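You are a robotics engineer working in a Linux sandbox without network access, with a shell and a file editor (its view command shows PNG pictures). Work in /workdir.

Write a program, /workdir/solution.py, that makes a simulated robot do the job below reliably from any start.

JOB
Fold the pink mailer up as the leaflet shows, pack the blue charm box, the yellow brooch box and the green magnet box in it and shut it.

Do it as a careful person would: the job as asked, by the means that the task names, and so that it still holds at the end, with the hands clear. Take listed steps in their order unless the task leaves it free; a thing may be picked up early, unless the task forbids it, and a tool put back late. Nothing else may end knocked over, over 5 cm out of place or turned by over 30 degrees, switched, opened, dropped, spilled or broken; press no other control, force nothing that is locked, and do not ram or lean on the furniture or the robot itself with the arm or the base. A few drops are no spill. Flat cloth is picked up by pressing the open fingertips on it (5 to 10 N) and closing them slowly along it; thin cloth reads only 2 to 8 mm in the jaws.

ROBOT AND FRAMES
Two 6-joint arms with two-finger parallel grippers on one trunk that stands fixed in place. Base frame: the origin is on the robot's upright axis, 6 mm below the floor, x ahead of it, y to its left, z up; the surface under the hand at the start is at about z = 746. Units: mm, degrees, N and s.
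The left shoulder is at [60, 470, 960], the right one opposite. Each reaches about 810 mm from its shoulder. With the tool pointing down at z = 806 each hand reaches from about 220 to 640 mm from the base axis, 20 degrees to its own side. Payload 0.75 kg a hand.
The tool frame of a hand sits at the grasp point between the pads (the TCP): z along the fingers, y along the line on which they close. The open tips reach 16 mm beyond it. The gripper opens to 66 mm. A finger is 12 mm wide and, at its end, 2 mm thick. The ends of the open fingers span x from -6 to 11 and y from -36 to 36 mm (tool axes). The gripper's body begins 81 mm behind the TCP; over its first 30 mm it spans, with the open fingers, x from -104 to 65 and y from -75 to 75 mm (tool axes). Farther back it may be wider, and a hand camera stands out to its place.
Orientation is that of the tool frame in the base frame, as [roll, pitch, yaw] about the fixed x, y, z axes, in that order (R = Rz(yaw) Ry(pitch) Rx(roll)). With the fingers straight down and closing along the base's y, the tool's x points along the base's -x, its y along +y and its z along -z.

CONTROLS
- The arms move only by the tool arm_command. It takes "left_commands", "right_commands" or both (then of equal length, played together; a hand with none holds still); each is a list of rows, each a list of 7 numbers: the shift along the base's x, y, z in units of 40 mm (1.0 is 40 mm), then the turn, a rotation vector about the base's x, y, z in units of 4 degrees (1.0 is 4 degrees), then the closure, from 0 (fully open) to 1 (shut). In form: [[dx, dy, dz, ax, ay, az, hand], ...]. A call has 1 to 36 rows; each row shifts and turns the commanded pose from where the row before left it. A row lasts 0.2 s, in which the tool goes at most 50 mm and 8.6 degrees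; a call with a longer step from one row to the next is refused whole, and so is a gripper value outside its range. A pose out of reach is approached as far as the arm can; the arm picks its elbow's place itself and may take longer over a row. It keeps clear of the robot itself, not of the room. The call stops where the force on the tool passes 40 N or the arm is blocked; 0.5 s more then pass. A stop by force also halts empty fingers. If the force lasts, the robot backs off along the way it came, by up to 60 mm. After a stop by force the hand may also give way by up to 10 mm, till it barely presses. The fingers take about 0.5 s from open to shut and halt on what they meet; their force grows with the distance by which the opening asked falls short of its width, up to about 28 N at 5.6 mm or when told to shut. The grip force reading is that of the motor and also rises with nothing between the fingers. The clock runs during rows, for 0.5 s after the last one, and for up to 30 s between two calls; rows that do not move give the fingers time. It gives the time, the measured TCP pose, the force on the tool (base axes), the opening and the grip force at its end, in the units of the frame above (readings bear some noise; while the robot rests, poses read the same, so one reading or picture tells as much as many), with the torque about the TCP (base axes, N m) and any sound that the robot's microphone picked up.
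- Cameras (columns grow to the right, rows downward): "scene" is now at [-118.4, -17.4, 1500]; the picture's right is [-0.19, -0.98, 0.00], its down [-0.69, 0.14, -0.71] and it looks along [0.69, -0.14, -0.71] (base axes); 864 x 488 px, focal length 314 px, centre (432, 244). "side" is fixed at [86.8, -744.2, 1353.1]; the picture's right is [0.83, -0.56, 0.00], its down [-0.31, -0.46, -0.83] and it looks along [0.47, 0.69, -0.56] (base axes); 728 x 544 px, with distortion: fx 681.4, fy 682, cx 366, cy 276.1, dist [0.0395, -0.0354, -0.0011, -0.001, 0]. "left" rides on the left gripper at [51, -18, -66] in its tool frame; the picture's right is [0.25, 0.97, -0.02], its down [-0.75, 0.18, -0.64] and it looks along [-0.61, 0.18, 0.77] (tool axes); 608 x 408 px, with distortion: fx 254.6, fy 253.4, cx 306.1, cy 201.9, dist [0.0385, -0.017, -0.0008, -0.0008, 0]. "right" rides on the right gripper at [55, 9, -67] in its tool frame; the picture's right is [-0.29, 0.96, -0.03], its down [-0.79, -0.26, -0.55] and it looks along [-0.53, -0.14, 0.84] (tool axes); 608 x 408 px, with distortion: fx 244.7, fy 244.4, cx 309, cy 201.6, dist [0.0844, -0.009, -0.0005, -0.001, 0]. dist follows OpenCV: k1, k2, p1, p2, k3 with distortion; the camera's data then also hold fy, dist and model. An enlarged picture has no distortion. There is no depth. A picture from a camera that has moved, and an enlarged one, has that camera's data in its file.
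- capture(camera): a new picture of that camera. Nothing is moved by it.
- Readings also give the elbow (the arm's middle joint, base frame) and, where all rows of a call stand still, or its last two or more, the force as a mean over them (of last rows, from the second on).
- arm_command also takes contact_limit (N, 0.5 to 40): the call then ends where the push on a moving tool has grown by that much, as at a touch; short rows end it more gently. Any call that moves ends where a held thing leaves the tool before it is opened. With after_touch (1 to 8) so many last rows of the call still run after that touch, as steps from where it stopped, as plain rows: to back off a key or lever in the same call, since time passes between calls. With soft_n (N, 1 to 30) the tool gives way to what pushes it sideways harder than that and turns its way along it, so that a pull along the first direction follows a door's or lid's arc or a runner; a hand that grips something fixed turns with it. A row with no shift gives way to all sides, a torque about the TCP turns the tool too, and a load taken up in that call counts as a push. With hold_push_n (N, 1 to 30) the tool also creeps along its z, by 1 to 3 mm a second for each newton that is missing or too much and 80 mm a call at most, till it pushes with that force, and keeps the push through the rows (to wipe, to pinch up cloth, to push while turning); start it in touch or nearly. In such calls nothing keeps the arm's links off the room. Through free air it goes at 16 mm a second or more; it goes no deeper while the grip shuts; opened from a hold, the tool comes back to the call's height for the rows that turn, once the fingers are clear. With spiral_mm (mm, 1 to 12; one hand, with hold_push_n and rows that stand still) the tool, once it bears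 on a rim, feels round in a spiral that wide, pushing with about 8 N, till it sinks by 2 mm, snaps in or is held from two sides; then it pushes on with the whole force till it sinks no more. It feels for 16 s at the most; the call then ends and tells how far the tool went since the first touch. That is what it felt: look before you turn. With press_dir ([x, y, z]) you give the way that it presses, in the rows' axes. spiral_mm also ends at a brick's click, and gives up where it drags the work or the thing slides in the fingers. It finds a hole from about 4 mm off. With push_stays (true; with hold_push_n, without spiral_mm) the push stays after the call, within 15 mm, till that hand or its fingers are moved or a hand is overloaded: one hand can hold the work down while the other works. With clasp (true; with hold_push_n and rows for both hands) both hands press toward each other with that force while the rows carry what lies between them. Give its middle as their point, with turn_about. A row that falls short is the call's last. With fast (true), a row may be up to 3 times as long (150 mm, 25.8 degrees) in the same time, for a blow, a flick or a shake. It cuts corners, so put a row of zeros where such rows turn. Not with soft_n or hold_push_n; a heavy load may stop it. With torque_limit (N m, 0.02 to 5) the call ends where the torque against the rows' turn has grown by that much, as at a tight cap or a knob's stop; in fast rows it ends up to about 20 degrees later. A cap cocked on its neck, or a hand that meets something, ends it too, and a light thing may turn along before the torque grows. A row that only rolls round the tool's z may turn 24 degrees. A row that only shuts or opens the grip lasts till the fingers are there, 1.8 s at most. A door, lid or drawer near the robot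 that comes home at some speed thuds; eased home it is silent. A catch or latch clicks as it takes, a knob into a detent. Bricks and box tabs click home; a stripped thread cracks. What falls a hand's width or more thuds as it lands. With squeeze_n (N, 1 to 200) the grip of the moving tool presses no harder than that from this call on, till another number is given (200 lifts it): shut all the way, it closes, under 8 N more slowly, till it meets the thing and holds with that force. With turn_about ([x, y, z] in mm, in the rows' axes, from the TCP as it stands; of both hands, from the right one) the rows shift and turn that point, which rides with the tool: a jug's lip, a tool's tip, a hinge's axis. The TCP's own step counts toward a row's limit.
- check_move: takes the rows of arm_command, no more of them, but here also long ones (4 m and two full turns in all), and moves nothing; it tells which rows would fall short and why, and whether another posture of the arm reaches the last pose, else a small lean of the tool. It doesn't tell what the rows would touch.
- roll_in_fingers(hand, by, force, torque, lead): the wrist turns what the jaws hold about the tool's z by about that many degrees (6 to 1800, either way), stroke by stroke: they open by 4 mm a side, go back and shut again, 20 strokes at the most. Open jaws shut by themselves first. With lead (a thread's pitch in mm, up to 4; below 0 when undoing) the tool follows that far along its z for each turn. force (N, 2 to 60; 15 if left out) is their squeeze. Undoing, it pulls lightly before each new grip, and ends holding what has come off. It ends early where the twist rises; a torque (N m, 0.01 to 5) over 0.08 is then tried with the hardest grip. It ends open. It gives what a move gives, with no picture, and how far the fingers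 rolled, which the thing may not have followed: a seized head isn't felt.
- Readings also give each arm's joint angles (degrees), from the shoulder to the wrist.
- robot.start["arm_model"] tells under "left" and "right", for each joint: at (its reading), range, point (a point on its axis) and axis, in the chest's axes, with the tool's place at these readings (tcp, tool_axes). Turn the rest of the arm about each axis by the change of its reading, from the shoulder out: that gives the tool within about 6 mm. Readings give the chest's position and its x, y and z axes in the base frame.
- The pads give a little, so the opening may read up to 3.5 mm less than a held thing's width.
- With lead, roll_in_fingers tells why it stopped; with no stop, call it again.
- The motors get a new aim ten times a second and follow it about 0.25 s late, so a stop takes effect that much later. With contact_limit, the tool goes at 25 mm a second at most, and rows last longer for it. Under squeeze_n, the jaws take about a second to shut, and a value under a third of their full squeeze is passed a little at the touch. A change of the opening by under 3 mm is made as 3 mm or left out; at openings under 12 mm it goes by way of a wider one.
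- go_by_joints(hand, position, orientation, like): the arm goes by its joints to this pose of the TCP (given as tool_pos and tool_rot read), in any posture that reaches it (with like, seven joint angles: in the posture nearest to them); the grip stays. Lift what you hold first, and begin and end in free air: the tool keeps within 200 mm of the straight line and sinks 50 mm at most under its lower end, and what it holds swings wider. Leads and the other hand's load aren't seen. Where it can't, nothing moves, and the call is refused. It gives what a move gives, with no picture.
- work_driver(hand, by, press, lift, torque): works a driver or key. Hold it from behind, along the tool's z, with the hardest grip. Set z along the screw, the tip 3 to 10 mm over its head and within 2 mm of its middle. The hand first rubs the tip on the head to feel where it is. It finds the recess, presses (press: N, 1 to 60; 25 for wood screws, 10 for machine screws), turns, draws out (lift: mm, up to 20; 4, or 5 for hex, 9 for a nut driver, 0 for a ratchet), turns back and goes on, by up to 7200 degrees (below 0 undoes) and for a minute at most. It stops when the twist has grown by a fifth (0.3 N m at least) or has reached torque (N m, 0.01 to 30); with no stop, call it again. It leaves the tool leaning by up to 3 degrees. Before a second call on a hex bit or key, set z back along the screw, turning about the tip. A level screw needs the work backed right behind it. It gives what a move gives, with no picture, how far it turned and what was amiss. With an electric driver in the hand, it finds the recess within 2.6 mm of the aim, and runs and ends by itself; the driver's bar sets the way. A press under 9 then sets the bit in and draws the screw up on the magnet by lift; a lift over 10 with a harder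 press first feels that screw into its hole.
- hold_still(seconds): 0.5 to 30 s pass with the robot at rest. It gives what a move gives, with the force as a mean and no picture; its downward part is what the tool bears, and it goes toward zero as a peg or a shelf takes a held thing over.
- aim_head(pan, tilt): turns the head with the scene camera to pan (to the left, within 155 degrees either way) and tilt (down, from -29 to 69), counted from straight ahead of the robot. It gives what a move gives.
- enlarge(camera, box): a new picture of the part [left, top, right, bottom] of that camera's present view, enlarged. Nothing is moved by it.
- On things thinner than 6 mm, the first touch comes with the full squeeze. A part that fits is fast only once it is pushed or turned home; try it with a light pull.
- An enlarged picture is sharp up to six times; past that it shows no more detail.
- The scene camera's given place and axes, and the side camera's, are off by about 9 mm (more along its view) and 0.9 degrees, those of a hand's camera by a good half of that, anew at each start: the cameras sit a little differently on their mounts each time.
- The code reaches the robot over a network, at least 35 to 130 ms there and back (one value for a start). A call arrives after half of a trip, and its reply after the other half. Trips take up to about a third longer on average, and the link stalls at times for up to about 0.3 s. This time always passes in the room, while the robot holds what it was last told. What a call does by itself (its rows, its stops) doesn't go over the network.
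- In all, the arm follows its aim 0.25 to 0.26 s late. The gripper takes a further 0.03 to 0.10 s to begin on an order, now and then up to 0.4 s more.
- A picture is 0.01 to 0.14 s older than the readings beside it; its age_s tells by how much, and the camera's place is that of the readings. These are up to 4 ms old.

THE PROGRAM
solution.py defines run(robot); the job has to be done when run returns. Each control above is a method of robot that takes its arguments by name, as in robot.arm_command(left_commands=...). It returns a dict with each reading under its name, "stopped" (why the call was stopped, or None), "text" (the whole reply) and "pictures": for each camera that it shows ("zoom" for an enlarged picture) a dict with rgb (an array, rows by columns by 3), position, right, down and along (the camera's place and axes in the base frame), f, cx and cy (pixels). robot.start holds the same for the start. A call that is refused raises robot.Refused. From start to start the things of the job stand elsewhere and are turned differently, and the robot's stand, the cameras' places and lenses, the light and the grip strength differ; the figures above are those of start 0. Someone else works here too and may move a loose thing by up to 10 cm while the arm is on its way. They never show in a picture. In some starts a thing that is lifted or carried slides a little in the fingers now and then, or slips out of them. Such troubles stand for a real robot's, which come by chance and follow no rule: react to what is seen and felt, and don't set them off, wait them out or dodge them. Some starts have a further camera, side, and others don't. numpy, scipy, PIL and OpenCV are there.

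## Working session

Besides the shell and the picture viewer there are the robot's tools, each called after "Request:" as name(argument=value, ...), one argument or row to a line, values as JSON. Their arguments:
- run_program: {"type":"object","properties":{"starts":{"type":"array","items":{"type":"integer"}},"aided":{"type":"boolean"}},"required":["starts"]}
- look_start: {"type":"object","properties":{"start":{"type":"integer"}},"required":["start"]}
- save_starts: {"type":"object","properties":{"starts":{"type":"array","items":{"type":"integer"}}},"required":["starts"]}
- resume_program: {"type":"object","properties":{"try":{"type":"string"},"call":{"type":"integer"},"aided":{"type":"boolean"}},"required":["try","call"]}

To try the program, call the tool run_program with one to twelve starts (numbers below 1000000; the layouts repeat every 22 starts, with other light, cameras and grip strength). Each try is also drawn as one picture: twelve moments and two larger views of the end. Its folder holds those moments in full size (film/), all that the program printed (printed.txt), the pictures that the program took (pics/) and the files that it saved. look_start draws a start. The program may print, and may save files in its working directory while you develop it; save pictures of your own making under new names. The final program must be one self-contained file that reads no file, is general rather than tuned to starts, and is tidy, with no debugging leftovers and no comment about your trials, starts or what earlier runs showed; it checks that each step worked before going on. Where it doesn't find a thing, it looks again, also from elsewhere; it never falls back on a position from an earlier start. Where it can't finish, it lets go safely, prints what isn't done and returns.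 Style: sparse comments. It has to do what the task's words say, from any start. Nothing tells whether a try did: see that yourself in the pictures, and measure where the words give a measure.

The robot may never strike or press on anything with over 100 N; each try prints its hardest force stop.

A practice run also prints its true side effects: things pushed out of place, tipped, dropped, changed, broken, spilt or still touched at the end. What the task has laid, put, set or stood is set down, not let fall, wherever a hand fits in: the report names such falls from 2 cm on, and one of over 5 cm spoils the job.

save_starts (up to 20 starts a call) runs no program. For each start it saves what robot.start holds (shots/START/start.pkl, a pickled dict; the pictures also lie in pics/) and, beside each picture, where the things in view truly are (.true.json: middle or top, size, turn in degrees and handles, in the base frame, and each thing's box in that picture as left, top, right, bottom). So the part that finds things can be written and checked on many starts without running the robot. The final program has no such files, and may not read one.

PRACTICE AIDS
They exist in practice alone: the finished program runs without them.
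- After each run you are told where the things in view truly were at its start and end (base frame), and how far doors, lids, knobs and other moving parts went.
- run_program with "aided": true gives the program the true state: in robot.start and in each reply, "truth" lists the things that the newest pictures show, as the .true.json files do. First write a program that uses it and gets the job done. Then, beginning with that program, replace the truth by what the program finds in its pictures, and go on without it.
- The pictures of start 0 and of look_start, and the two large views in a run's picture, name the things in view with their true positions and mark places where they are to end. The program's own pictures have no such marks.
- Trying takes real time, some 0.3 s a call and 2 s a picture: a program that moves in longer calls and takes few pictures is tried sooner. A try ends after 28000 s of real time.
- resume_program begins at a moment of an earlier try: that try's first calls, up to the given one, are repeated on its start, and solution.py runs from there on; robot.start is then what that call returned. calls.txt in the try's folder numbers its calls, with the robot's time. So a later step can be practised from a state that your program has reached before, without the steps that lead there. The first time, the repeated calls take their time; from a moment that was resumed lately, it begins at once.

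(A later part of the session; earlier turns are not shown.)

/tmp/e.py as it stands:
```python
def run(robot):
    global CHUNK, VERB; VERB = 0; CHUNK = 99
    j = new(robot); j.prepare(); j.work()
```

```bash
cd /workdir && cat src/h_job.py && cat exp/h.py exp/e.py
```

```text
# ---------------------------------------------------------------- the job

# Where the arms reach the mailer best in each stage, and which side of it the left hand holds.
Stage = namedtuple("Stage", "name x y heading side")
FRONT = Stage("front wall", 410, -240, -8, 1)
BACK = Stage("back wall", 390, -235, -12, 1)
FLANKS = {-1: Stage("right side", 410, -240, -5, 1), 1: Stage("left side", 405, -160, 192, -1)}
LID = Stage("lid's flaps", 400, -155, 192, -1)
PACKING = Stage("packing", 400, -155, 192, None)
ARRANGING = Stage("arranging", 400, -155, 192, -1)
SHUTTING = Stage("shutting", 400, -155, 192, -1)
Step = namedtuple("Step", "stage name actions result")


def widened(points, margin):
    return (points[:, None] + margin * np.array([X, -X, Y, -Y])).reshape(-1, 3)


class Job(Packer):
    def __init__(self, robot):
        super().__init__(robot)
        self.head = Head(robot)
        self.tries, self.setbacks = Counter(), Counter()
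        self.stage = self.before = self.tint = self.last = None
        self.result, self.packed = {}, False

    def prepare(self):
        """Finds the flat blank, and uses it to calibrate the head and both arms."""
        for y in (-150, -300, 0):
            try:
                for arm in (self.left, self.right):
                    arm.park()
                self.find_mailer(vec(400, y, 0))
                self.calibrate(self.right)
                self.settle(FRONT)
                return self.calibrate(self.left)
            except Trouble as trouble:
                self.recover(trouble)
        raise Trouble("could not get ready to fold")

    def find_mailer(self, point):
        self.head.face(point)
        self.mailer = self.before = Mailer(self.head.find_blank())
        pink = pinkness(self.head.wide.rgb)
        card = np.median(sample(pink, self.head.wide.project(self.mailer.cloud())[None]))
        self.tint = (max(0, np.median(pink[robot_mask(self.head.wide.rgb, 3, 3) == 0])), card)
        for y in (-420, 130):
            self.scan(y)

    def calibrate(self, arm):
        blank = self.mailer
        calibrate_arm(arm, blank.place, survey(arm, blank.place))
        if arm is self.left:
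            arm.park()
        self.observe()
        if np.abs(self.mailer.corners() - blank.corners()).max() > 10:
            raise Moved("the mailer has moved")

    def observe(self):
        """Looks at the mailer with the head and the right hand, and updates its place and shape."""
        self.stand_back(self.stage in (PACKING, ARRANGING), 10 if len(self.locked) == 2 else 24)
        fixed = {}
        for s in self.locked:
            fixed |= dict(zip(side_panels(s), (90, 80, 100)))
            fixed |= {name: 90 for end in ENDS.values() for name in (f"{end} wall", f"{SIDES[s]} {end} ear")}
        before, result = self.before.moved(self.mailer.place).bent(fixed), self.result
        balls = self.arms_in_view()
        for margin in (35, 150):
            points = widened(np.r_[before.corners(), before.bent(result).corners()], margin)
            sights = [Sight(view, self.tint, balls) for view in (self.head.zoom(points), hand_zoom(self.right, points))]
            self.debug = (sights, before, result, fixed, balls)
            shape = fit_shape(sights, before, result, fixed)
            if sights[0].agreement(shape) > 0.7 and sights[0].view.inside(sights[0].view.project(shape.corners())).mean() > 0.9:
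                self.mailer, self.before, self.result = shape, shape, {}
                if self.stage in (PACKING, ARRANGING):
                    self.find_boxes()
                return
        raise Trouble("the mailer cannot be made out")

    def scan(self, y):
        """An enlarged view of the table round this y, which also renews the clutter map there."""
        view = self.head.zoom([(x, y + side, 0) for x in (200, 680) for side in (-270, 270)])
        self.clutter.look(view, self.mailer)
        return view

    def box_views(self):
        yield hand_zoom(self.right, apply(self.mailer.place, [(u, v, 20) for u in (-70, 70) for v in (-110, 110)]))
        yield self.scan(130)
        yield hand_view(self.right)
        for y in (-300, -100, 100, 300):
            yield self.head.zoom([(x, y + side, 0) for x in (200, 580) for side in (-150, 150)])
        self.let_go()
        self.travel(self.left, Way(vec(330, 130, 260), DOWN, OPEN))
        yield hand_view(self.left)

    def find_boxes(self):
        if not self.held:
            self.rest(self.left)
        self.items = {}
        for view in self.box_views():
            self.items |= {name: item for name, hue in HUES.items() if name not in self.items and (item := find_box(view, hue))}
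            if len(self.items) == len(HUES):
                log('   boxes', *[np.int_(np.r_[apply(invert(self.mailer.place), i.place[0])[:2], wrap(rotvec(i.place[1])[2] - self.mailer.heading, 180), i.size[1]]) for _, i in sorted(self.items.items())])
                return
        raise Trouble(f"the {' and the '.join(set(HUES) - set(self.items))} cannot be found")

    def arms_in_view(self):
        return [ball for arm in (self.left, self.right) for ball in zip(*arm_balls(arm, arm.joints, arm.width)[:2])]

    def approach(self, arm, way):
        """Travels up to the mailer and checks that it is still there."""
        self.travel(arm, way)
        if not self.held:
            sight = Sight(self.head.zoom(widened(self.mailer.corners(), 70)), self.tint, self.arms_in_view())
            moved = sight.locate(self.mailer)
            if sight.agreement(moved) > sight.agreement(self.mailer) + 0.15:
                self.mailer = moved
                raise Moved("the mailer has moved")

    def folding_steps(self):
        """What is still to be folded, in order."""
        m = self.mailer

        def flat(name, *edge):
            return m.at(name, *edge, 0)[2] < 9

        def more(name, first):
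            return first + 4 * min(2, self.tries[name])

        def off(name, panel, low, high):
            slack = 4 * (self.tries[name] > 0 and name != self.last)
            return not low - slack <= m[panel] <= high + slack

        spots = (-30, 30, 60)
        flanks_begun = any(m[f"right {end} ear"] > 30 for end in ENDS.values())
        if flat("front wall", -119.5, 0):
            name = "prise the front wall"
            force = max(14, 18 - 2 * self.setbacks[name])
            yield Step(FRONT, name, [self.prise("front wall", (-117.5, 101 * s), 40, force, (48, OPEN), 8 * s) for s in (-1, 1)], {"front wall": 16})
        if m["front wall"] < 55:
            yield Step(FRONT, "raise the front wall", map(self.raise_front_wall, spots), {"front wall": 70})
        if off(name := "crease the front wall", "front wall", 85, 180) and not flanks_begun:
            yield Step(FRONT, name, [self.press_front_wall(v, more(name, 149)) for v in spots], {"front wall": 91, "left front ear": -22, "right front ear": -22})
        if flat("right lid wing", 182, -136.2):
            yield Step(BACK, "prise the lid", [self.prise("right lid wing", (182, -136.2), 36)], {"right lid wing": 15})
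        if off(name := "fold the back wall", "back wall", 85, 180) and not flanks_begun:
            yield Step(BACK, name, [self.fold_back_wall(min(164, more(name, 161)))], {"back wall": 91, "lid": -42, "right lid wing": 5, "left back ear": -28, "right back ear": -28})
        for s, stage in FLANKS.items():
            outer, _, inner = names = side_panels(s)
            if s in self.locked:
                continue
            if flat(inner, 0, 224.3 * s):
                yield Step(stage, f"prise the {inner}", [self.prise(inner, (0, 224.3 * s), 40)], {inner: 16})
            for end in ENDS:
                ear = f"{SIDES[s]} {ENDS[end]} ear"
                if off(name := f"fold the {ear}", ear, 84, 97):
                    angles = [77] if m[ear] > 90 else [a for a in (more(name, 152), 80, 60, 40) if a > m[ear] + 40]
                    yield Step(stage, name, [self.fold_ear(s, end, angle) for angle in angles], {ear: 90})
            if m[outer] < 33:
                yield Step(stage, f"raise the {outer}", [self.raise_side(s)], dict(zip(names, (47, 0, 22))))
            yield Step(stage, f"roll the {inner} in", [self.roll_side(s)], dict(zip(names, (90, 80, 100))))
        for s, side in SIDES.items():
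            wing = f"{side} lid wing"
            if off(name := f"fold the {wing}", wing, 82, 97):
                most = 79 if m[wing] > 90 else more(name, 152)
                yield Step(LID, name, [self.fold_wing(s, most, lift) for lift in (0, 8)], {wing: 90, "tuck flap": -12})
        if m["tuck flap"] < 45:
            yield Step(LID, "fold the tuck flap", [self.fold_flap(s, a) for a in (120, 105) for s in SIDES], {"tuck flap": 70})

    def packing_steps(self):
        """The outer two boxes go in first, far enough apart for the fingers that bring the third."""
        if self.packed:
            return
        if len(self.items) < len(HUES):
            yield Step(PACKING, "look for the boxes", [], {})
        local = {name: apply(invert(self.mailer.place), item.corners()) for name, item in self.items.items()}
        inside = sorted((n for n in local if (np.abs(local[n].mean(0)[:2]) < (50, 85)).all()), key=lambda n: local[n][:, 1].mean())
        width = np.median([item.size[1] for item in self.items.values()])
        pitch = width + (7 if len(inside) < 3 else 1)
        sides = [[], [np.sign(local[n][:, 1].mean()) for n in inside], [-1, 1], [-1, 0, 1]][len(inside)]
        for name, s in zip(inside, sides):
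            u, v, _ = local[name].T
            astray = (s * v).min() < width / 2 + 2.5 if len(inside) < 3 else np.abs(v).max() > 79 or u.min() < -46
            if astray and self.tries[step := f"set the {name} right, with {len(inside)} packed"] < 2:
                yield Step(ARRANGING, step, [self.nudge(name, self.slot(s * pitch))], {})
        s = 1 if not inside else -sum(sides)
        goal, shove = self.slot(28 * s), s * (pitch - 28)
        waiting = sorted(set(local) - set(inside), key=lambda n: np.linalg.norm(self.items[n].place[0] - self.right.shoulder))
        for name in waiting:
            if next(self.carry(self.right, name, goal, shove)).cost < (TOO_DEAR if self.tries[f"hand the {name} over"] else 130):
                yield Step(PACKING, f"pack the {name}", [self.carry(self.right, name, goal, shove)], {})
        for name in waiting:
            yield Step(PACKING, f"hand the {name} over", self.relays(name), {})
        self.packed = True

    def next_step(self):
        for steps in (self.folding_steps(), self.packing_steps())[bool(self.items):]:
            for step in steps:
                return step
        if self.mailer["lid"] < 87:
            return Step(SHUTTING, "shut the lid", [self.shut()], {"lid": 91, "tuck flap": 88})

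    def price_at(self, place, stage, limit=TOO_DEAR):
        """The price of the most cramped of a stage's remaining steps, were the mailer at that place."""
        twin, worst, priced = copy(self), 0, set()
        twin.left, twin.mailer = copy(self.left), self.mailer.moved(place)
        twin.spare = 2 if place is self.mailer.place else 4
        if stage.side and (self.held != stage.side or place is not self.mailer.place):
            worst, twin.left.goal, twin.left.gap = next(twin.hold(stage.side))
        while worst < limit and (step := twin.next_step()) and step.stage is stage and step.name not in priced:
            priced.add(step.name)
            worst = max(worst, self.cheapest(step.actions)[1].cost)
            twin.mailer = twin.mailer.bent(step.result)
        return worst

    def trip_price(self, place):
        twin = copy(self)
        twin.left = copy(self.left)
        twin.left.goal = self.left.inverse(vec(330, 480, 250), DOWN)
        return self.cheapest(twin.shoves(place))[1].cost

    def best_place(self, stage):
        """A free place on the table where the arms have room for a stage."""
        best = (self.price_at(self.mailer.place, stage) - 30, self.mailer.place)
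        home, shifts = vec(stage.x, stage.y, 0), np.mgrid[-100:61:10, -150:121:15, 0:1].reshape(3, -1).T
        options, costs = [], []
        for swing in range(-36, 37, 6) if best[0] > AMPLE else ():
            options.extend(shifts + swing * Z)
            costs.extend(self.blocked(self.mailer.moved((home, rz(stage.heading + swing))), shifts))
        if options:
            scaled = np.array(options) / [30, 60, 12]
            ranks = costs + 6 * (scaled ** 2).sum(1)
            for _ in range(20):
                i = ranks.argmin()
                place = (home + options[i] * [1, 1, 0], rz(stage.heading + options[i][2]))
                limit = min(TOO_DEAR, best[0] - costs[i])
                if (price := self.price_at(place, stage, limit)) < limit and (trip := self.trip_price(place)) < TOO_DEAR:
                    best = min(best, (costs[i] + price + max(0, trip - 30), place), key=lambda entry: entry[0])
                if best[0] < AMPLE:
                    break
                ranks += 30 * np.exp(-((scaled - scaled[i]) ** 2).sum(1))
        log('  place', stage.name, best[0], best[1][0], bearing(*best[1][1][1::-1, 0]))
        return best[1]

    def settle(self, stage):
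        """Brings the mailer to a good place for a stage."""
        if self.held and self.held != stage.side:
            self.let_go()
            self.observe()
        for _ in range(4 * (stage is not PACKING)):
            p, Q = self.best_place(stage)
            if np.linalg.norm(p - self.mailer.place[0]) < 6 and abs(rotvec(Q @ self.mailer.place[1].T)[2]) < 3:
                break
            if self.held:
                self.let_go()
                self.observe()
            self.do(*self.shoves((p, Q)))
            self.observe()
        self.stage = stage

    def recover(self, trouble):
        """Puts back a box that is still in a hand, and takes both hands off the work."""
        print(f"Setback: {trouble}")
        log('TROUBLE', trouble)
        self.stage = None
        for arm in (self.right, self.left)[:1 if self.held else 2]:
            with suppress(Trouble):
                if (way := arm.loaded) and arm.width > way.gap + 8:
                    self.travel(arm, way._replace(p=way.p + 40 * Z))
                    arm.move([way], 30)
            arm.squeeze, arm.loaded = 200, None
            with suppress(Trouble):
                if arm.aim[0][2] < 220:
                    arm.grip(min(OPEN, arm.width + 14))
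                    arm.shift(-40 * arm.aim[1][:, 2])
        with suppress(Trouble):
            self.let_go()

    def advance(self, step):
        """Does the next thing that a step needs: placing the mailer, holding it, or the step itself."""
        if self.stage is not step.stage:
            self.settle(step.stage)
        elif self.held != step.stage.side:
            self.do(self.hold(step.stage.side))
            self.observe()
        elif self.held and self.robot.hold_still(seconds=0.5)["left_force"][2] < 9:
            raise Moved("the left hand has lost its hold")
        else:
            self.result = step.result
            if step.actions:
                self.do(*step.actions)
            self.observe()
            self.tries[step.name] += 1
            self.last = step.name

    def regain(self, trouble):
        for _ in range(3):
            self.recover(trouble)
            try:
                return self.observe()
            except Trouble as again:
                trouble = again
        raise trouble

    def work(self):
        while step := self.next_step():
            if self.tries[step.name] > 5 or self.setbacks[step.name] > 5:
                raise Trouble(f"could not {step.name}")
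            log('>', step.name)
            try:
                self.advance(step)
            except Trouble as trouble:
                self.setbacks[step.name] += 1
                self.regain(trouble)

    def withdraw(self):
        if self.mailer:
            self.let_go()
            for arm in (self.right, self.left):
                self.rest(arm)


def run(robot):
    job = Job(robot)
    try:
        job.prepare()
        job.work()
        print("The mailer is folded, packed and shut.")
    except (Trouble, robot.Refused) as trouble:
        job.recover(trouble)
        undone = ["folded", "packed", "shut"][bool(job.items) + job.packed:]
        print(f"Not done: {trouble}. The mailer is not {' or '.join(undone)}.")
    with suppress(Trouble):
        job.withdraw()
PEEK = False
class Aided(Job):
    M0 = None
    def true_state(s):
        T = s.robot.T; m = T['pink mailer']
        yaw = s.mailer.heading + wrap(m['yaw'] + 90 - s.mailer.heading, 180); Q = rz(yaw)
        if s.M0 is None: s.M0 = vec(*m['centre'][:2], 0) - s.mailer.place[0]; log('M0', s.M0)
        def pitch(n, sign):
            a = vec(*T[n]['axis']) @ Q * (1 if 'left' in n else -1); return wrap(bearing(sign * a[2], a[0]) - 90) + 90
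        for wall, part, sign in (('front wall', 'front ear', -1), ('back wall', 'back ear', 1), ('lid', 'lid wing', 1)):
            for n in ('left ' + part, 'right ' + part):
                if 'axis' in T.get(n, {}) and T[n]['n'] > T.get(wall, {'n': -9})['n'] + 2:
                    T[wall] = dict(n=T[n]['n'], now=pitch(n, sign) - (T['back wall']['now'] if wall == 'lid' else 0))
        return Mailer((vec(*m['centre'][:2], 0) - s.M0, Q), s.mailer.angles | {n: T[n]['now'] for n in SH if n in T and T[n]['n'] > s.robot.n - 3})
    def peek(s, tag, pic=True):
        if not PEEK: return
        shot(s.robot, s.head, s.mailer.place[0] + 60 * Z, tag.replace(' ', '_'), 170) if PEEK == 'head' or not s.side else snap(s.robot, s.side, s.mailer.place[0] + 70 * Z, 200, tag.replace(' ', '_'))
        log(f'{s.robot.t:.0f}s', tag, show(s.true_state()), 't', s.robot.T['pink mailer']['tilt'], 'w', s.right.width, np.int_(s.right.reply['right_force']), 'L', np.int_(s.right.reply['left_force']))
    def observe(s):
        n0 = s.robot.n
        super().observe()
        if 1:
            sights, before, result, fixed, balls = s.debug; s.debug = None; T = s.robot.T; e = s.mailer; t = s.true_state() if T else e
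            pickle.dump(dict(views=[dict(rgb=np.uint8(g.view.rgb), frame=g.view.frame, focal=g.view.focal, centre=g.view.centre) for g in sights], place=t.place, angles=t.angles, est=(e.place, e.angles), before=(before.place, before.angles),
                             result=result, fixed=fixed, balls=balls, tint=s.tint, T=T, M0=s.M0), open(f'v{s.robot.n + getattr(Rec, "base", 0):03d}.pkl', 'wb'))
        d = (e.place[0] - t.place[0])[:2]; ag = [g.agreement(e) for g in sights]
        s.check(show(e) + (f' ag {ag[0]:.2f} {ag[1]:.2f}' if min(ag) < .84 else '') + (f' ERR {d}' if np.abs(d).max() > 2 else '') + ''.join(f' [{SH[n]} is {t[n]:.0f}]' for n in SH if abs(t[n] - e[n]) > 3.5))
    def check(s, text):
        n = s.robot.n + getattr(Rec, 'base', 0)
        with open(f'c{n}.pkl', 'wb') as f: _P(f).dump((n, s))
        log(f'  c{n} {s.robot.t:.0f}s/{time.time() - _T0:.0f}', text)
    def scan(s, y):
        v = super().scan(y); C = s.clutter
        o = v.plan(C.CORNER, C.SHAPE, C.STEP, 0); o[C.map == 0] = [255, 0, 0]; Image.fromarray(np.uint8(o[::-1, ::-1])).save(f'm{s.robot.n:03d}.png')
        return v
    def box_views(s):
        for v in super().box_views():
            pickle.dump(dict(rgb=np.uint8(v.rgb), frame=v.frame, focal=v.focal, centre=v.centre, dist=v.dist, T=s.robot.T, M0=s.M0), open(f'b{s.robot.n:03d}.pkl', 'wb')); yield v
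def new(robot, cls=None):
    robot = Rec(robot); j = (cls or Aided)(robot); P = robot.start['pictures']; j.side = View(P['side']) if 'side' in P else None; return j
def begin(robot, *paths):
    def when(p):
        d, c = p.split('/'); return float(re.search(rf' {c} (\d+)s', open(f'/workdir/runs/{d}/log.txt').read())[1])
    path = min(paths, key=lambda p: abs(when(p) - robot.start['time'])) if paths[1:] else paths[0]
    robot = Rec(robot); o = restore(robot, path)
    if 'packed' not in o.__dict__: o.packed = False; o.clutter.marks = np.uint8(o.clutter.map == 0); o.clutter.eye = o.head.wide.frame[0]
    if 'result' not in o.__dict__: o.result = {}; o.setbacks = Counter()
    if 'locked' not in o.__dict__: o.locked = {s for s in SIDES if o.mailer[SIDES[s] + ' outer wall'] > 80}
    for n, a in o.mailer.angles.items(): robot.T.setdefault(n, dict(now=a, n=-9))
    return o

View.__getstate__ = lambda s: {k: v for k, v in s.__dict__.items() if k != 'rgb'}
Arm.__getstate__ = lambda s: s.__dict__ | {'reply': {k: v for k, v in s.reply.items() if k != 'pictures'}}
_real = run
def run(robot):
    global Job, CHUNK, VERB; VERB = 0; CHUNK = 99
    Job = Aided; Aided.side = None
    _real(Rec(robot))
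```

```bash
cd /workdir && cat src/a_arm.py src/d_plan.py
```

```text
"""Folds a roll-end mailer, packs three small boxes in it and shuts it.

Lengths are in mm and angles in degrees. The world frame is the base frame with z = 0 on the table.
"""
import re
from collections import Counter, namedtuple
from contextlib import suppress
from copy import copy

import cv2
import numpy as np
from scipy.optimize import least_squares
from scipy.sparse.csgraph import dijkstra
from scipy.spatial import cKDTree
from scipy.spatial.transform import Rotation

TABLE = np.array([0.0, 0.0, 742.0])  # first guess only; the cameras measure the true height
X, Y, Z = np.eye(3)


class Trouble(Exception):
    """A step did not work."""


class OutOfReach(Trouble):
    """A path leaves the arm's range."""


class Moved(Trouble):
    """A thing is no longer where it was seen."""


def vec(*values):
    return np.array(values, float)


def unit(v):
    return v / (np.linalg.norm(v, axis=-1, keepdims=True) + 1e-12)


def cs(angle):
    return np.cos(np.radians(angle)), np.sin(np.radians(angle))


def bearing(y, x):
    return np.degrees(np.arctan2(y, x))


def wrap(angle, period=360):
    return (angle + period / 2) % period - period / 2


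def about(axis, angle):
    """The rotation about a unit axis, for one angle or an array of them."""
    c, s = cs(np.asarray(angle, float)[..., None, None])
    K = np.array([[0, -axis[2], axis[1]], [axis[2], 0, -axis[0]], [-axis[1], axis[0], 0]])
    return np.eye(3) + s * K + (1 - c) * (K @ K)


def ry(angle):
    return about(Y, angle)


def rz(angle):
    return about(Z, angle)


def turn(rotvec):
    return cv2.Rodrigues(np.radians(np.asarray(rotvec, float)))[0]


def rotvec(R):
    return Rotation.from_matrix(R).as_rotvec(degrees=True)


def apply(frame, points):
    return np.asarray(points, float) @ frame[1].T + frame[0]


def compose(a, b):
    return apply(a, b[0]), a[1] @ b[1]


def invert(frame):
    return -frame[0] @ frame[1], frame[1].T


# ---------------------------------------------------------------- arms

UPPER_ARM, CRANK, FOREARM, HAND = 305.94, 11.31, 300.0, 199.7
TIP = vec(2.85, 0, 16)  # midway between the fingers' ends, from the TCP
OPEN = 66.0
DOWN = ry(180)
STIFFNESS = vec(130, 190, 260, 45, 55, 30)  # N m / rad
JOINT_LOW = vec(-170, -100, 35, -171, -102, -171)
JOINT_HIGH = vec(170, 67, 160, 171, 123, 171)
Way = namedtuple("Way", "p R gap push", defaults=(None, np.zeros(3)))


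def chain(q, side):
    """The TCP's pose, and each joint's axis and place."""
    q = np.moveaxis(q, -1, 0)
    waist = rz(side * q[0])
    shoulder = vec(60, -470 * side, 960) + 0 * waist[..., 0]
    elbow = shoulder + (waist @ ry(q[1] + CRANK))[..., 2] * UPPER_ARM
    fore = waist @ ry(q[1] + q[2]) @ rz(side * q[3])
    wrist = elbow + fore[..., 2] * FOREARM
    R = fore @ ry(q[4]) @ rz(side * q[5])
    axes = [side * waist[..., 2], waist[..., 1], waist[..., 1], side * fore[..., 2], fore[..., 1], side * R[..., 2]]
    places = [shoulder, shoulder, elbow, wrist, wrist, wrist]
    return wrist + R[..., 2] * HAND, R, np.stack(axes, -2), np.stack(places, -2)


def solve_joints(p, R, side, near=None):
    x, y, z = np.moveaxis(p - R[..., 2] * HAND - vec(60, -470 * side, 960), -1, 0)
    d = np.sqrt(x * x + y * y + z * z)
    heading, slope = bearing(y, x), bearing(np.hypot(x, y), z)
    a, b = (np.degrees(np.arccos(np.clip((m * m + d * d - n * n) / (2 * m * d), -1, 1)))
            for m, n in ((UPPER_ARM, FOREARM), (FOREARM, UPPER_ARM)))
    W = np.moveaxis(ry(-slope - b) @ rz(-heading) @ R, (-2, -1), (0, 1))
    q = np.stack([side * heading, slope - a - CRANK, a + b + CRANK, side * bearing(W[1, 2], W[0, 2]),
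                  bearing(np.hypot(W[0, 2], W[1, 2]), W[2, 2]), side * bearing(W[2, 1], -W[2, 0])], -1)
    if near is None:
        return q
    options = [near + wrap(o - near) for o in (q, q * [1, 1, 1, 1, -1, 1] + [0, 0, 0, 180, 0, 180])]
    return min(options, key=lambda o: np.abs(o - near).sum())


def joint_margin(q):
    return np.minimum(q - JOINT_LOW, JOINT_HIGH - q).min(-1)


class Servo:
    """Learns how far the soft joints trail their command, and leads them by that much."""

    def __init__(self, side):
        self.side = side
        # the command's offset (6), the joints' dead bands (6), their sag (5), the band's growth with load
        self.state = np.r_[np.zeros(6), 0.16, 0.65, 0.45, 0.12, 0.2, 0.2, -0.2, -0.12, 0, 0, 0, 0.06]
        self.cov = np.diag(np.r_[4, 4, 6, 1, 1, 1, 0.07, 0.25, 0.15, 0.1, 0.1, 0.1,
                                 0.08, 0.08, 0.5, 0.5, 1, 0.02] ** 2)

    def terms(self, q, sense):
        """Maps the state to the lead of the TCP's position and orientation."""
        p, R, axes, places = chain(q, self.side)
        J = np.r_[np.radians(np.cross(axes, p - places)).T, axes.T]
        load = np.zeros(6)
        for mass, centre, n in ((0.8, 0.35 * places[1] + 0.65 * places[2], 2), (0.7, places[2:4].mean(0), 3),
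                                (0.75, places[3] + R @ [-20, 0, 100], 6)):
            load[:n] -= 0.00981 * mass * np.cross(axes, centre - places)[:n, 2]
        offset = np.eye(6)
        offset[3:, 3:] = R
        return np.c_[offset, J * sense, (J * load)[:, 1:], J[:, 1] * sense[1] * abs(load[1])]

    def command(self, q, sense):
        p, R = chain(q, self.side)[:2]
        lead = self.terms(q, sense) @ self.state
        return p + lead[:3], turn(lead[3:]) @ R

    def give(self, q, push):
        """How far the joints yield when the fingers' ends push with this force."""
        p, R, axes, places = chain(q, self.side)
        return np.degrees(np.cross(axes, (p + R @ TIP)[..., None, :] - places) @ push / 1000 / STIFFNESS)

    def drift(self, mm):
        self.cov[:6, :6] += np.diag([mm ** 2] * 3 + [(mm / 7) ** 2] * 3)

    def learn(self, q, sense, reached):
        p, R = chain(q, self.side)[:2]
        H = self.terms(q, sense)
        miss = np.r_[p - reached[0], rotvec(R @ reached[1].T)]
        self.drift(max(0, np.linalg.norm(miss[:3]) - 9, 7 * np.linalg.norm(miss[3:]) - 20))
        gain = self.cov @ H.T @ np.linalg.inv(H @ self.cov @ H.T + np.diag([0.7, 0.7, 1.0] + [0.06] * 3))
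        self.state += gain @ miss
        self.cov -= gain @ H @ self.cov


class Arm:
    """One arm. Its poses are those of the point between the fingers' ends, in the world frame."""

    def __init__(self, robot, name):
        self.robot, self.name = robot, name
        self.side = 1 if name == "right" else -1
        self.base = (-TABLE, np.eye(3))
        self.zeros = np.zeros(6)
        self.mount = self.wide = self.partner = None
        self.servo = Servo(self.side)
        self.note(robot.start)
        self.goal, self.sense = self.joints.copy(), np.zeros(6)
        self.sent = self.servo.command(self.goal, self.sense)
        self.gap, self.squeeze, self.push = OPEN, 200, np.zeros(3)
        self.clicks, self.wary, self.loaded = 0, 0, None

    def note(self, reply):
        self.reply = reply
        self.reading = (vec(*reply[self.name + "_tool_pos"]),
                        Rotation.from_euler("xyz", reply[self.name + "_tool_rot"], degrees=True).as_matrix())
        self.joints = solve_joints(*self.reading, self.side, np.delete(reply[self.name + "_joint angles"], 2))
        self.width = reply[self.name + "_grip_width"]

    def forward(self, q):
        p, R = chain(q + self.zeros, self.side)[:2]
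        return compose(self.base, (p + R @ TIP, R))

    def inverse(self, p, R, near=None):
        p, R = compose(invert(self.base), (p - R @ TIP, R))
        return solve_joints(p, R, self.side, near) - self.zeros

    @property
    def pose(self):
        return self.forward(self.joints)

    @property
    def aim(self):
        return self.forward(self.goal)

    @property
    def shoulder(self):
        return apply(self.base, vec(60, -470 * self.side, 960))

    def trace(self, path, q):
        """Joint angles, opening and push in small steps along a list of Way."""
        extra = np.r_[self.gap, self.push]
        steps = [np.r_[q, extra]]
        p0, R0 = self.forward(q)
        for p, R, gap, push in path:
            swing, new = rotvec(R @ R0.T), np.r_[extra[0] if gap is None else gap, push]
            n = int(max(np.linalg.norm(p - p0) / 8, np.linalg.norm(swing) / 3)) + 1
            for t in np.arange(1, n + 1) / n:
                q = self.inverse(p0 + (p - p0) * t, turn(swing * t) @ R0, q)
                steps.append(np.r_[q, extra + (new - extra) * t])
            p0, R0, extra = p, R, new
        return np.array(steps)

    def move(self, path, speed=60, free=False):
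        """Follows a path; free says that it ends in the air."""
        steps = self.trace(path, self.goal)
        if joint_margin(steps[1:, :6]).min() < -1.5:
            raise OutOfReach(f"the {self.name} arm cannot follow its path")
        self.play(steps, speed, free)

    def play(self, steps, speed, free):
        points, R = map(np.array, zip(*map(self.forward, steps[:, :6])))
        change = np.abs(np.diff(steps, axis=0))
        spans = np.max([np.linalg.norm(np.diff(points, axis=0), axis=1) / speed,
                        np.linalg.norm(rotvec(R[1:] @ np.swapaxes(R[:-1], 1, 2)), axis=1) / 39,
                        change[:, :6].max(axis=1) / min(34.0, 10 + speed / 3),
                        change[:, 6] / 60, change[:, 7:].max(axis=1) / 15], axis=0) + 1e-6
        clock = np.r_[0, np.cumsum(spans)]
        n = int(clock[-1] / 0.2) + 3
        pace = np.minimum(1, np.minimum(np.arange(1, n + 1) / 2, (np.arange(n, 0, -1) - 0.6) / 3))
        commands, last = [], self.goal + self.servo.give(self.goal, self.push)
        for t in np.cumsum(pace) / pace.sum() * clock[-1]:
            step = vec(*(np.interp(t, clock, column) for column in steps.T))
            self.goal, self.push = step[:6], step[7:]
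            gap = 0 if step[6] < 4 else OPEN if step[6] > OPEN - 3.2 else step[6]
            if abs(gap - self.gap) > 3.1:
                self.gap = gap
            q = self.goal + self.servo.give(self.goal, self.push)
            self.sense, last = np.clip(self.sense + (q - last) / 0.06, -1, 1), q
            commands.append((*self.servo.command(q, self.sense), self.gap))
        self.send(commands + commands[-1:])
        self.goal = solve_joints(*chain(self.goal, self.side)[:2], self.side, self.joints)
        if free:
            self.servo.learn(self.goal, self.sense, self.reading)

    def row_to(self, p, R, gap):
        shift, swing = p - self.sent[0], rotvec(R @ self.sent[1].T)
        share = 1 / max(1, np.linalg.norm(shift) / 48, np.linalg.norm(swing) / 8.4)
        self.sent = (self.sent[0] + shift * share, turn(swing * share) @ self.sent[1])
        return np.r_[shift * share / 40, swing * share / 4, np.clip(1 - gap / OPEN, 0, 1)].tolist()

    def send(self, commands):
        while commands:
            count = -(-len(commands) // (len(commands) // 36 + 1))
            rows = [self.row_to(*command) for command in commands[:count]]
            self.note(self.robot.arm_command(**{self.name + "_commands": rows}, squeeze_n=self.squeeze))
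            self.clicks += self.reply["text"].count("click")
            self.servo.drift(20 if "out of reach" in self.reply["text"] else 0.5)
            why = self.reply["stopped"]
            if "robot's body" in self.reply["text"]:
                why, self.wary = "held back by the robot's body", self.wary + 8
            if why:
                count = int((re.findall(r"row (\d+)", why) or [count])[0])
                log('   stop', self.reply['left_force'], self.reply['right_force'])
                self.partner.follow_stop(self.reply)
                self.sent = self.servo.command(self.joints, np.zeros(6))
                self.servo.drift(8)
                if "left the tool" not in why or commands[count - 1][2] == 0:
                    self.goal, self.gap = self.joints.copy(), commands[count - 1][2]
                    self.sense, self.push = np.zeros(6), np.zeros(3)
                    raise Trouble(f"the {self.name} arm was {why}")
            commands = commands[count:]

    def follow_stop(self, reply):
        """A stop of the other arm may have taken away this one's push, too; if so, builds it up again."""
        self.note(reply)
        self.servo.drift(6)
        if self.push.any() and reply[self.name + "_force"][2] < -0.5 * self.push[2]:
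            way = Way(*self.aim, push=self.push)
            self.sent, self.push = self.servo.command(self.joints, np.zeros(6)), np.zeros(3)
            self.move([way])

    def grip(self, gap):
        self.gap = gap
        self.send([(*self.sent, gap)] * 2)

    def shift(self, by, speed=60, free=True):
        p, R = self.aim
        return self.move([Way(p + by, R)], speed, free)

    def swing(self, p, R, gap=None, q=None):
        """Goes through free air by the joints, raised where that way would sag."""
        q = self.inverse(p, R) if q is None else q
        if joint_margin(q) < -1.5:
            raise OutOfReach(f"the {self.name} arm cannot reach its aim")
        start = self.aim[0]
        steps = np.linspace(np.r_[self.goal, self.gap, self.push], np.r_[q, self.gap if gap is None else gap, 0, 0, 0], 30)
        for step, on_line in zip(steps[1:], np.linspace(start, p, 30)[1:]):
            for _ in range(4):
                tcp, _, axes, places = chain(step[:6], self.side)
                J = np.radians(np.cross(axes[:3], tcp - places[:3])).T
                step[:3] += np.linalg.solve(J.T @ J + 0.3 * np.eye(3), J.T @ (on_line - self.forward(step[:6])[0]))
                step[:3] = np.clip(step[:3], JOINT_LOW[:3] - 1.5, JOINT_HIGH[:3] + 1.5)
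        self.play(steps, 180, True)

    def park(self):
        self.swing(vec(330, -500 * self.side, 300), DOWN, OPEN)


# ---------------------------------------------------------------- planning

DECK_FRONT, DECK_TOP = 182, 850  # base frame
AMPLE, TOO_DEAR = 70, 350
# One moment of a motion: the poses to choose from, and the mailer's shape then.
Key = namedtuple("Key", "p R gap mailer push cost", defaults=(np.zeros(3), 0.0))
Price = namedtuple("Price", "cost joints gap")


class Clutter:
    """How far each spot of the table lies from the sharp edges of the things on it."""
    CORNER, STEP, SHAPE, HEIGHT = vec(60, -900), 3, (260, 520), 18

    def __init__(self):
        self.marks = np.zeros(self.SHAPE, np.uint8)
        self.eye = self.map = None

    def look(self, view, mailer):
        level = np.log(view.rgb + 20)
        edges = np.abs(blur(level, 0.9) - blur(level, 2.2)).mean(axis=2)
        marks = np.uint8(edges > np.clip(2.5 * np.median(edges), 0.017, 0.03))
        _, labels, stats, _ = cv2.connectedComponentsWithStats(marks)
        marks &= stats[labels, cv2.CC_STAT_AREA] > 120
        pixels = view.grid(self.CORNER, self.SHAPE, self.STEP, 4)
        self.marks = np.where(view.inside(pixels), sample(marks, pixels), self.marks)
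        self.eye = view.frame[0]
        self.erase(*(mailer.cloud([name]) for name in PANELS))

    def erase(self, *bodies):
        self.marks, eye = self.marks.copy(), self.eye
        for points in bodies:
            hull = cv2.convexHull(self.cells(eye + (points - eye) * (eye[2] - 4) / (eye[2] - points[:, 2:]))[:, ::-1].copy())
            cv2.polylines(cv2.fillConvexPoly(self.marks, hull, 0), [hull], True, 0, 5)
        self.map = cv2.distanceTransform(1 - self.marks, cv2.DIST_L2, 3) * self.STEP
        return self

    def cells(self, points):
        return np.int32(np.clip((points[..., :2] - self.CORNER) / self.STEP + 0.5, 0, np.subtract(self.SHAPE, 1)))

    def room(self, points):
        cells = self.cells(points)
        return np.hypot(self.map[cells[..., 0], cells[..., 1]], np.clip(points[..., 2] - self.HEIGHT, 0, None))


def way_of(key, i):
    return Way(np.broadcast_to(key.p, key.R.shape[:2])[i], key.R[i], key.gap, key.push)


def fan(axis, step=6):
    """All hand orientations that close along this axis."""
    z = unit(np.cross(axis, vec(0.3, 0.5, 0.8)))
    z = unit(axis * axis[2] - Z + 1e-6 * z)
    R = about(axis, np.arange(0, 360, step)) @ np.column_stack([np.cross(axis, z), axis, z])
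    return np.concatenate([R, R @ rz(180)])


def hand_balls(arm, gap):
    """The hand as balls: centre, radius and the clearance wished for."""
    balls = []
    for back in (7, 13, 20, 28, 37, 47, 59, 73):
        r, y = 0.75 + 0.167 * back, gap / 2 + 1.25 + 0.27 * min(back, 66)
        for x in np.linspace(r - 5.2 - 0.367 * min(back, 68), 5.2 + 0.23 * back - r, 3):
            balls += [(x, s * y, -back, r, back / 7 - 3) for s in (1, -1)]
    balls += [(-3.5, y, -102, 18, 10) for y in range(-60, 61, 20)]
    balls += [(-16, 0, -124, 28, 12), (-60, 0, -133, 26, 12), (-96, 0, -133, 27, 12), (50, 14 * arm.side, -96, 15, 10),
              (0, 0, -170, 36, 15), (0, 0, -212, 38, 15)]
    return np.array(balls + [(x, 0, -4, 24, 10) for x in (-20, 20) if arm.loaded])


def arm_balls(arm, q, gap):
    balls = hand_balls(arm, gap)
    p, R, _, places = chain(q + arm.zeros, arm.side)
    hand = p[..., None, :] + (balls[:, :3] + TIP) @ np.swapaxes(R, -1, -2)
    t = vec(0.17, 0.34, 0.5)[:, None]
    forearm = places[..., 3:4, :] * (1 - t) + places[..., 2:3, :] * t
    return (apply(arm.base, np.concatenate([hand, forearm], -2)),
            np.r_[balls[:, 3], 32, 32, 32], np.r_[balls[:, 4], 15, 15, 15])


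def deck_room(arm, points):
    x, _, z = np.moveaxis(apply(invert(arm.base), points), -1, 0)
    return np.maximum(x - DECK_FRONT, z - DECK_TOP) - arm.wary


def awkwardness(q):
    return 0.25 * np.clip(12 - joint_margin(q), 0, None) ** 2 + 0.02 * np.clip(25 - np.abs(q[..., 4]), 0, None) ** 3


def line(a, b):
    """Small steps between two postures. Where the wrist is straight, only its bend changes."""
    if a[4] * b[4] < 0 and a[3] != b[3]:
        middle = a + (b - a) * a[4] / (a[4] - b[4])
        bend = np.eye(6)[4] * 12 * np.sign(a[4])
        return np.concatenate([line(a, middle + bend), line(middle + bend, middle - bend), line(middle - bend, b)])
    return np.linspace(a, b, int((np.abs(b - a) / [1.2, 1.2, 1.2, 3, 3, 5]).max()) + 2)


class Bench:
    """Both arms and what they have to keep clear of.

    An action is a generator: it first yields the Price of its motion, and moves only when it is resumed.
    """

    def __init__(self, robot):
        self.robot = robot
        self.left, self.right = Arm(robot, "left"), Arm(robot, "right")
        self.left.partner, self.right.partner = self.right, self.left
        self.mailer = self.held = None
        self.spare = 0  # degrees that a plan has to keep from the joints' ends
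        self.clutter, self.locked, self.items = Clutter(), set(), {}

    @property
    def clicks(self):
        return self.left.clicks + self.right.clicks

    def surroundings(self, arm, mailer):
        other = self.left if arm is self.right else self.right
        centres, radii, _ = arm_balls(other, other.goal, other.gap)
        rays = unit(np.random.default_rng(0).normal(size=(40, 3)))
        skin = (centres[:, None] + (radii[:, None, None] * 1.3 + 6) * rays).reshape(-1, 3)
        return cKDTree(np.r_[skin, mailer.cloud()], balanced_tree=False)

    def crowding(self, arm, q, gap, tree, least=-9):
        """By how much each ball comes too near to anything."""
        centres, radii, wished = arm_balls(arm, q, gap)
        x, y, z = np.moveaxis(centres, -1, 0)
        room = np.min([tree.query(centres, eps=0.05, distance_upper_bound=55)[0] - BOARD / 2,
                       z + 2, self.clutter.room(centres), deck_room(arm, centres),
                       np.maximum(np.hypot(x - arm.shoulder[0], y - arm.shoulder[1]) - 90, z - 250)], axis=0)
        return np.clip(np.maximum(wished, least) + radii - room, 0, None)

    def choose(self, arm, keys, leaps=()):
        """Makes one choice of pose that suits all the keys, and returns a function from a key to its Way.

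        After the keys numbered in leaps, the arm goes by its joints.
        """
        q = np.array([arm.inverse(key.p, key.R) for key in keys])
        jumps = np.abs(np.delete(np.diff(q, axis=0), leaps, axis=0)).max((0, 2))
        costs = np.where((joint_margin(q) > self.spare) & (jumps < 100), awkwardness(q) + keys[0].cost, np.inf)
        for cost, key, joints in zip(costs, keys, q):
            if key.push.any():  # near its shoulder an arm is too stiff to press gently
                cost += np.clip(300 - np.linalg.norm((key.p - arm.shoulder)[..., :2], axis=-1), 0, None) ** 2 / 40
                command = joints + arm.servo.give(joints, key.push)
                centres, radii, _ = arm_balls(arm, command - arm.zeros, key.gap)
                cost += 20 * np.clip(2 - joint_margin(command), 0, None) ** 2
                cost += 2 * np.clip(16 - (deck_room(arm, centres) - radii).min(-1), 0, None) ** 2
        for t in np.argsort(np.arange(len(keys)) % 5):
            usable = np.flatnonzero(costs.max(0) < TOO_DEAR)
            if len(usable):
                short = self.crowding(arm, q[t, usable], keys[t].gap, self.surroundings(arm, keys[t].mailer)) ** 2
                costs[t, usable] += short.max(-1) + 0.1 * short.sum(-1)
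        motion = (np.diff(q, axis=0) ** 2).sum((0, 2)) / 200 + ((q[0] - arm.goal) ** 2).sum(1) / 5000
        best = (costs.sum(0) + motion + 1e6 * (costs.max(0) >= TOO_DEAR)).argmin()
        yield Price(costs[:, best].max(), q[-1, best], keys[-1].gap)
        log_plan(self, arm, keys, [best] * len(keys), costs[:, best])
        return lambda key: way_of(key, best)

    @staticmethod
    def cheapest(actions):
        """The first of these actions that has ample room, else the least cramped one; and its price."""
        priced = []
        for action in actions:
            price = next(action)
            priced.append((price.cost + 15 * len(priced), action, price))
            if price.cost < AMPLE:
                break
        return min(priced, key=lambda entry: entry[0])[1:]

    def do(self, *actions):
        action, price = self.cheapest(actions)
        if price.cost >= TOO_DEAR:
            raise OutOfReach("the hand has no clear way")
        next(action, None)

    def travel(self, arm, way):
        """Goes by the joints through free air, round whatever is in the way."""
        goal, gap = arm.inverse(way.p, way.R), arm.gap if way.gap is None else way.gap
        for _ in range(4):
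            arm.play(self.route(arm, goal, gap), 180, True)
            if np.abs(arm.joints - goal).max() < 20 and np.linalg.norm(arm.pose[0] - way.p) < 14:
                return
            log('   miss', arm.joints, goal, arm.pose[0] - way.p, arm.reply[arm.name + '_force'])
        raise Trouble(f"the {arm.name} hand does not get to its aim")

    def route(self, arm, goal, gap):
        """Steps of joint angles, opening and push. The opening changes on the first leg."""
        start, tree, rng = arm.goal, self.surroundings(arm, self.mailer), np.random.default_rng(0)

        def shortage(a, b):
            gaps = {gap, arm.gap if b is start else gap}
            return np.max([self.crowding(arm, line(a, b), g, tree, 14).max(-1) for g in gaps], axis=0)

        def price(a, b):
            short = shortage(a, b)
            return 5 + (1 + 2 * short ** 2 + 20 * np.clip(short - 6, 0, None) ** 2 + awkwardness(line(a, b)) / 20).sum()

        nodes, prices, tight = [start, goal], np.zeros((0, 0)), None
        for count in (2, 20, 32, 44):
            for i, t in enumerate(np.resize([0, 1, 0.5, 0, 1, 0.25, 0.75], 120)):
                if len(nodes) >= count:
                    break
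                if count == 20:
                    p, R = arm.forward(start + (goal - start) * t)
                    aside = rng.uniform([-70, -70, 20], [30, 70, 170]) * (i > 1) - R[:, 2] * rng.uniform(20, 50)
                else:
                    (p, R), aside = arm.forward(tight), rng.uniform([-70, -70, -40], [70, 70, 90])
                q = arm.inverse(p + aside, R)
                if joint_margin(q) > 0 and shortage(q, q).max() < 3:
                    nodes.append(q)
            known, prices = len(prices), np.pad(prices, (0, len(nodes) - len(prices)))
            for i in range(known, len(nodes)):
                prices[i, :i] = [price(nodes[i], b) for b in nodes[:i]]
            before = dijkstra(prices, directed=False, indices=1, return_predecessors=True)[1]
            steps, i, extra = [], 0, np.r_[arm.gap, arm.push]
            while i != 1:
                leg = line(nodes[i], nodes[before[i]])
                steps.extend(np.c_[leg, np.linspace(extra, vec(gap, 0, 0, 0), len(leg))])
                i, extra = before[i], steps[-1][6:]
            steps = np.array(steps)
            short = self.crowding(arm, steps[:, :6], gap, tree, 14).max(-1)
            tight = steps[short.argmax(), :6]
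            if short.max() < max(short[0], short[-1], 2) + 2:
                break
        log_travel(self, arm, steps[:, :6], gap, tree)
        return steps
```

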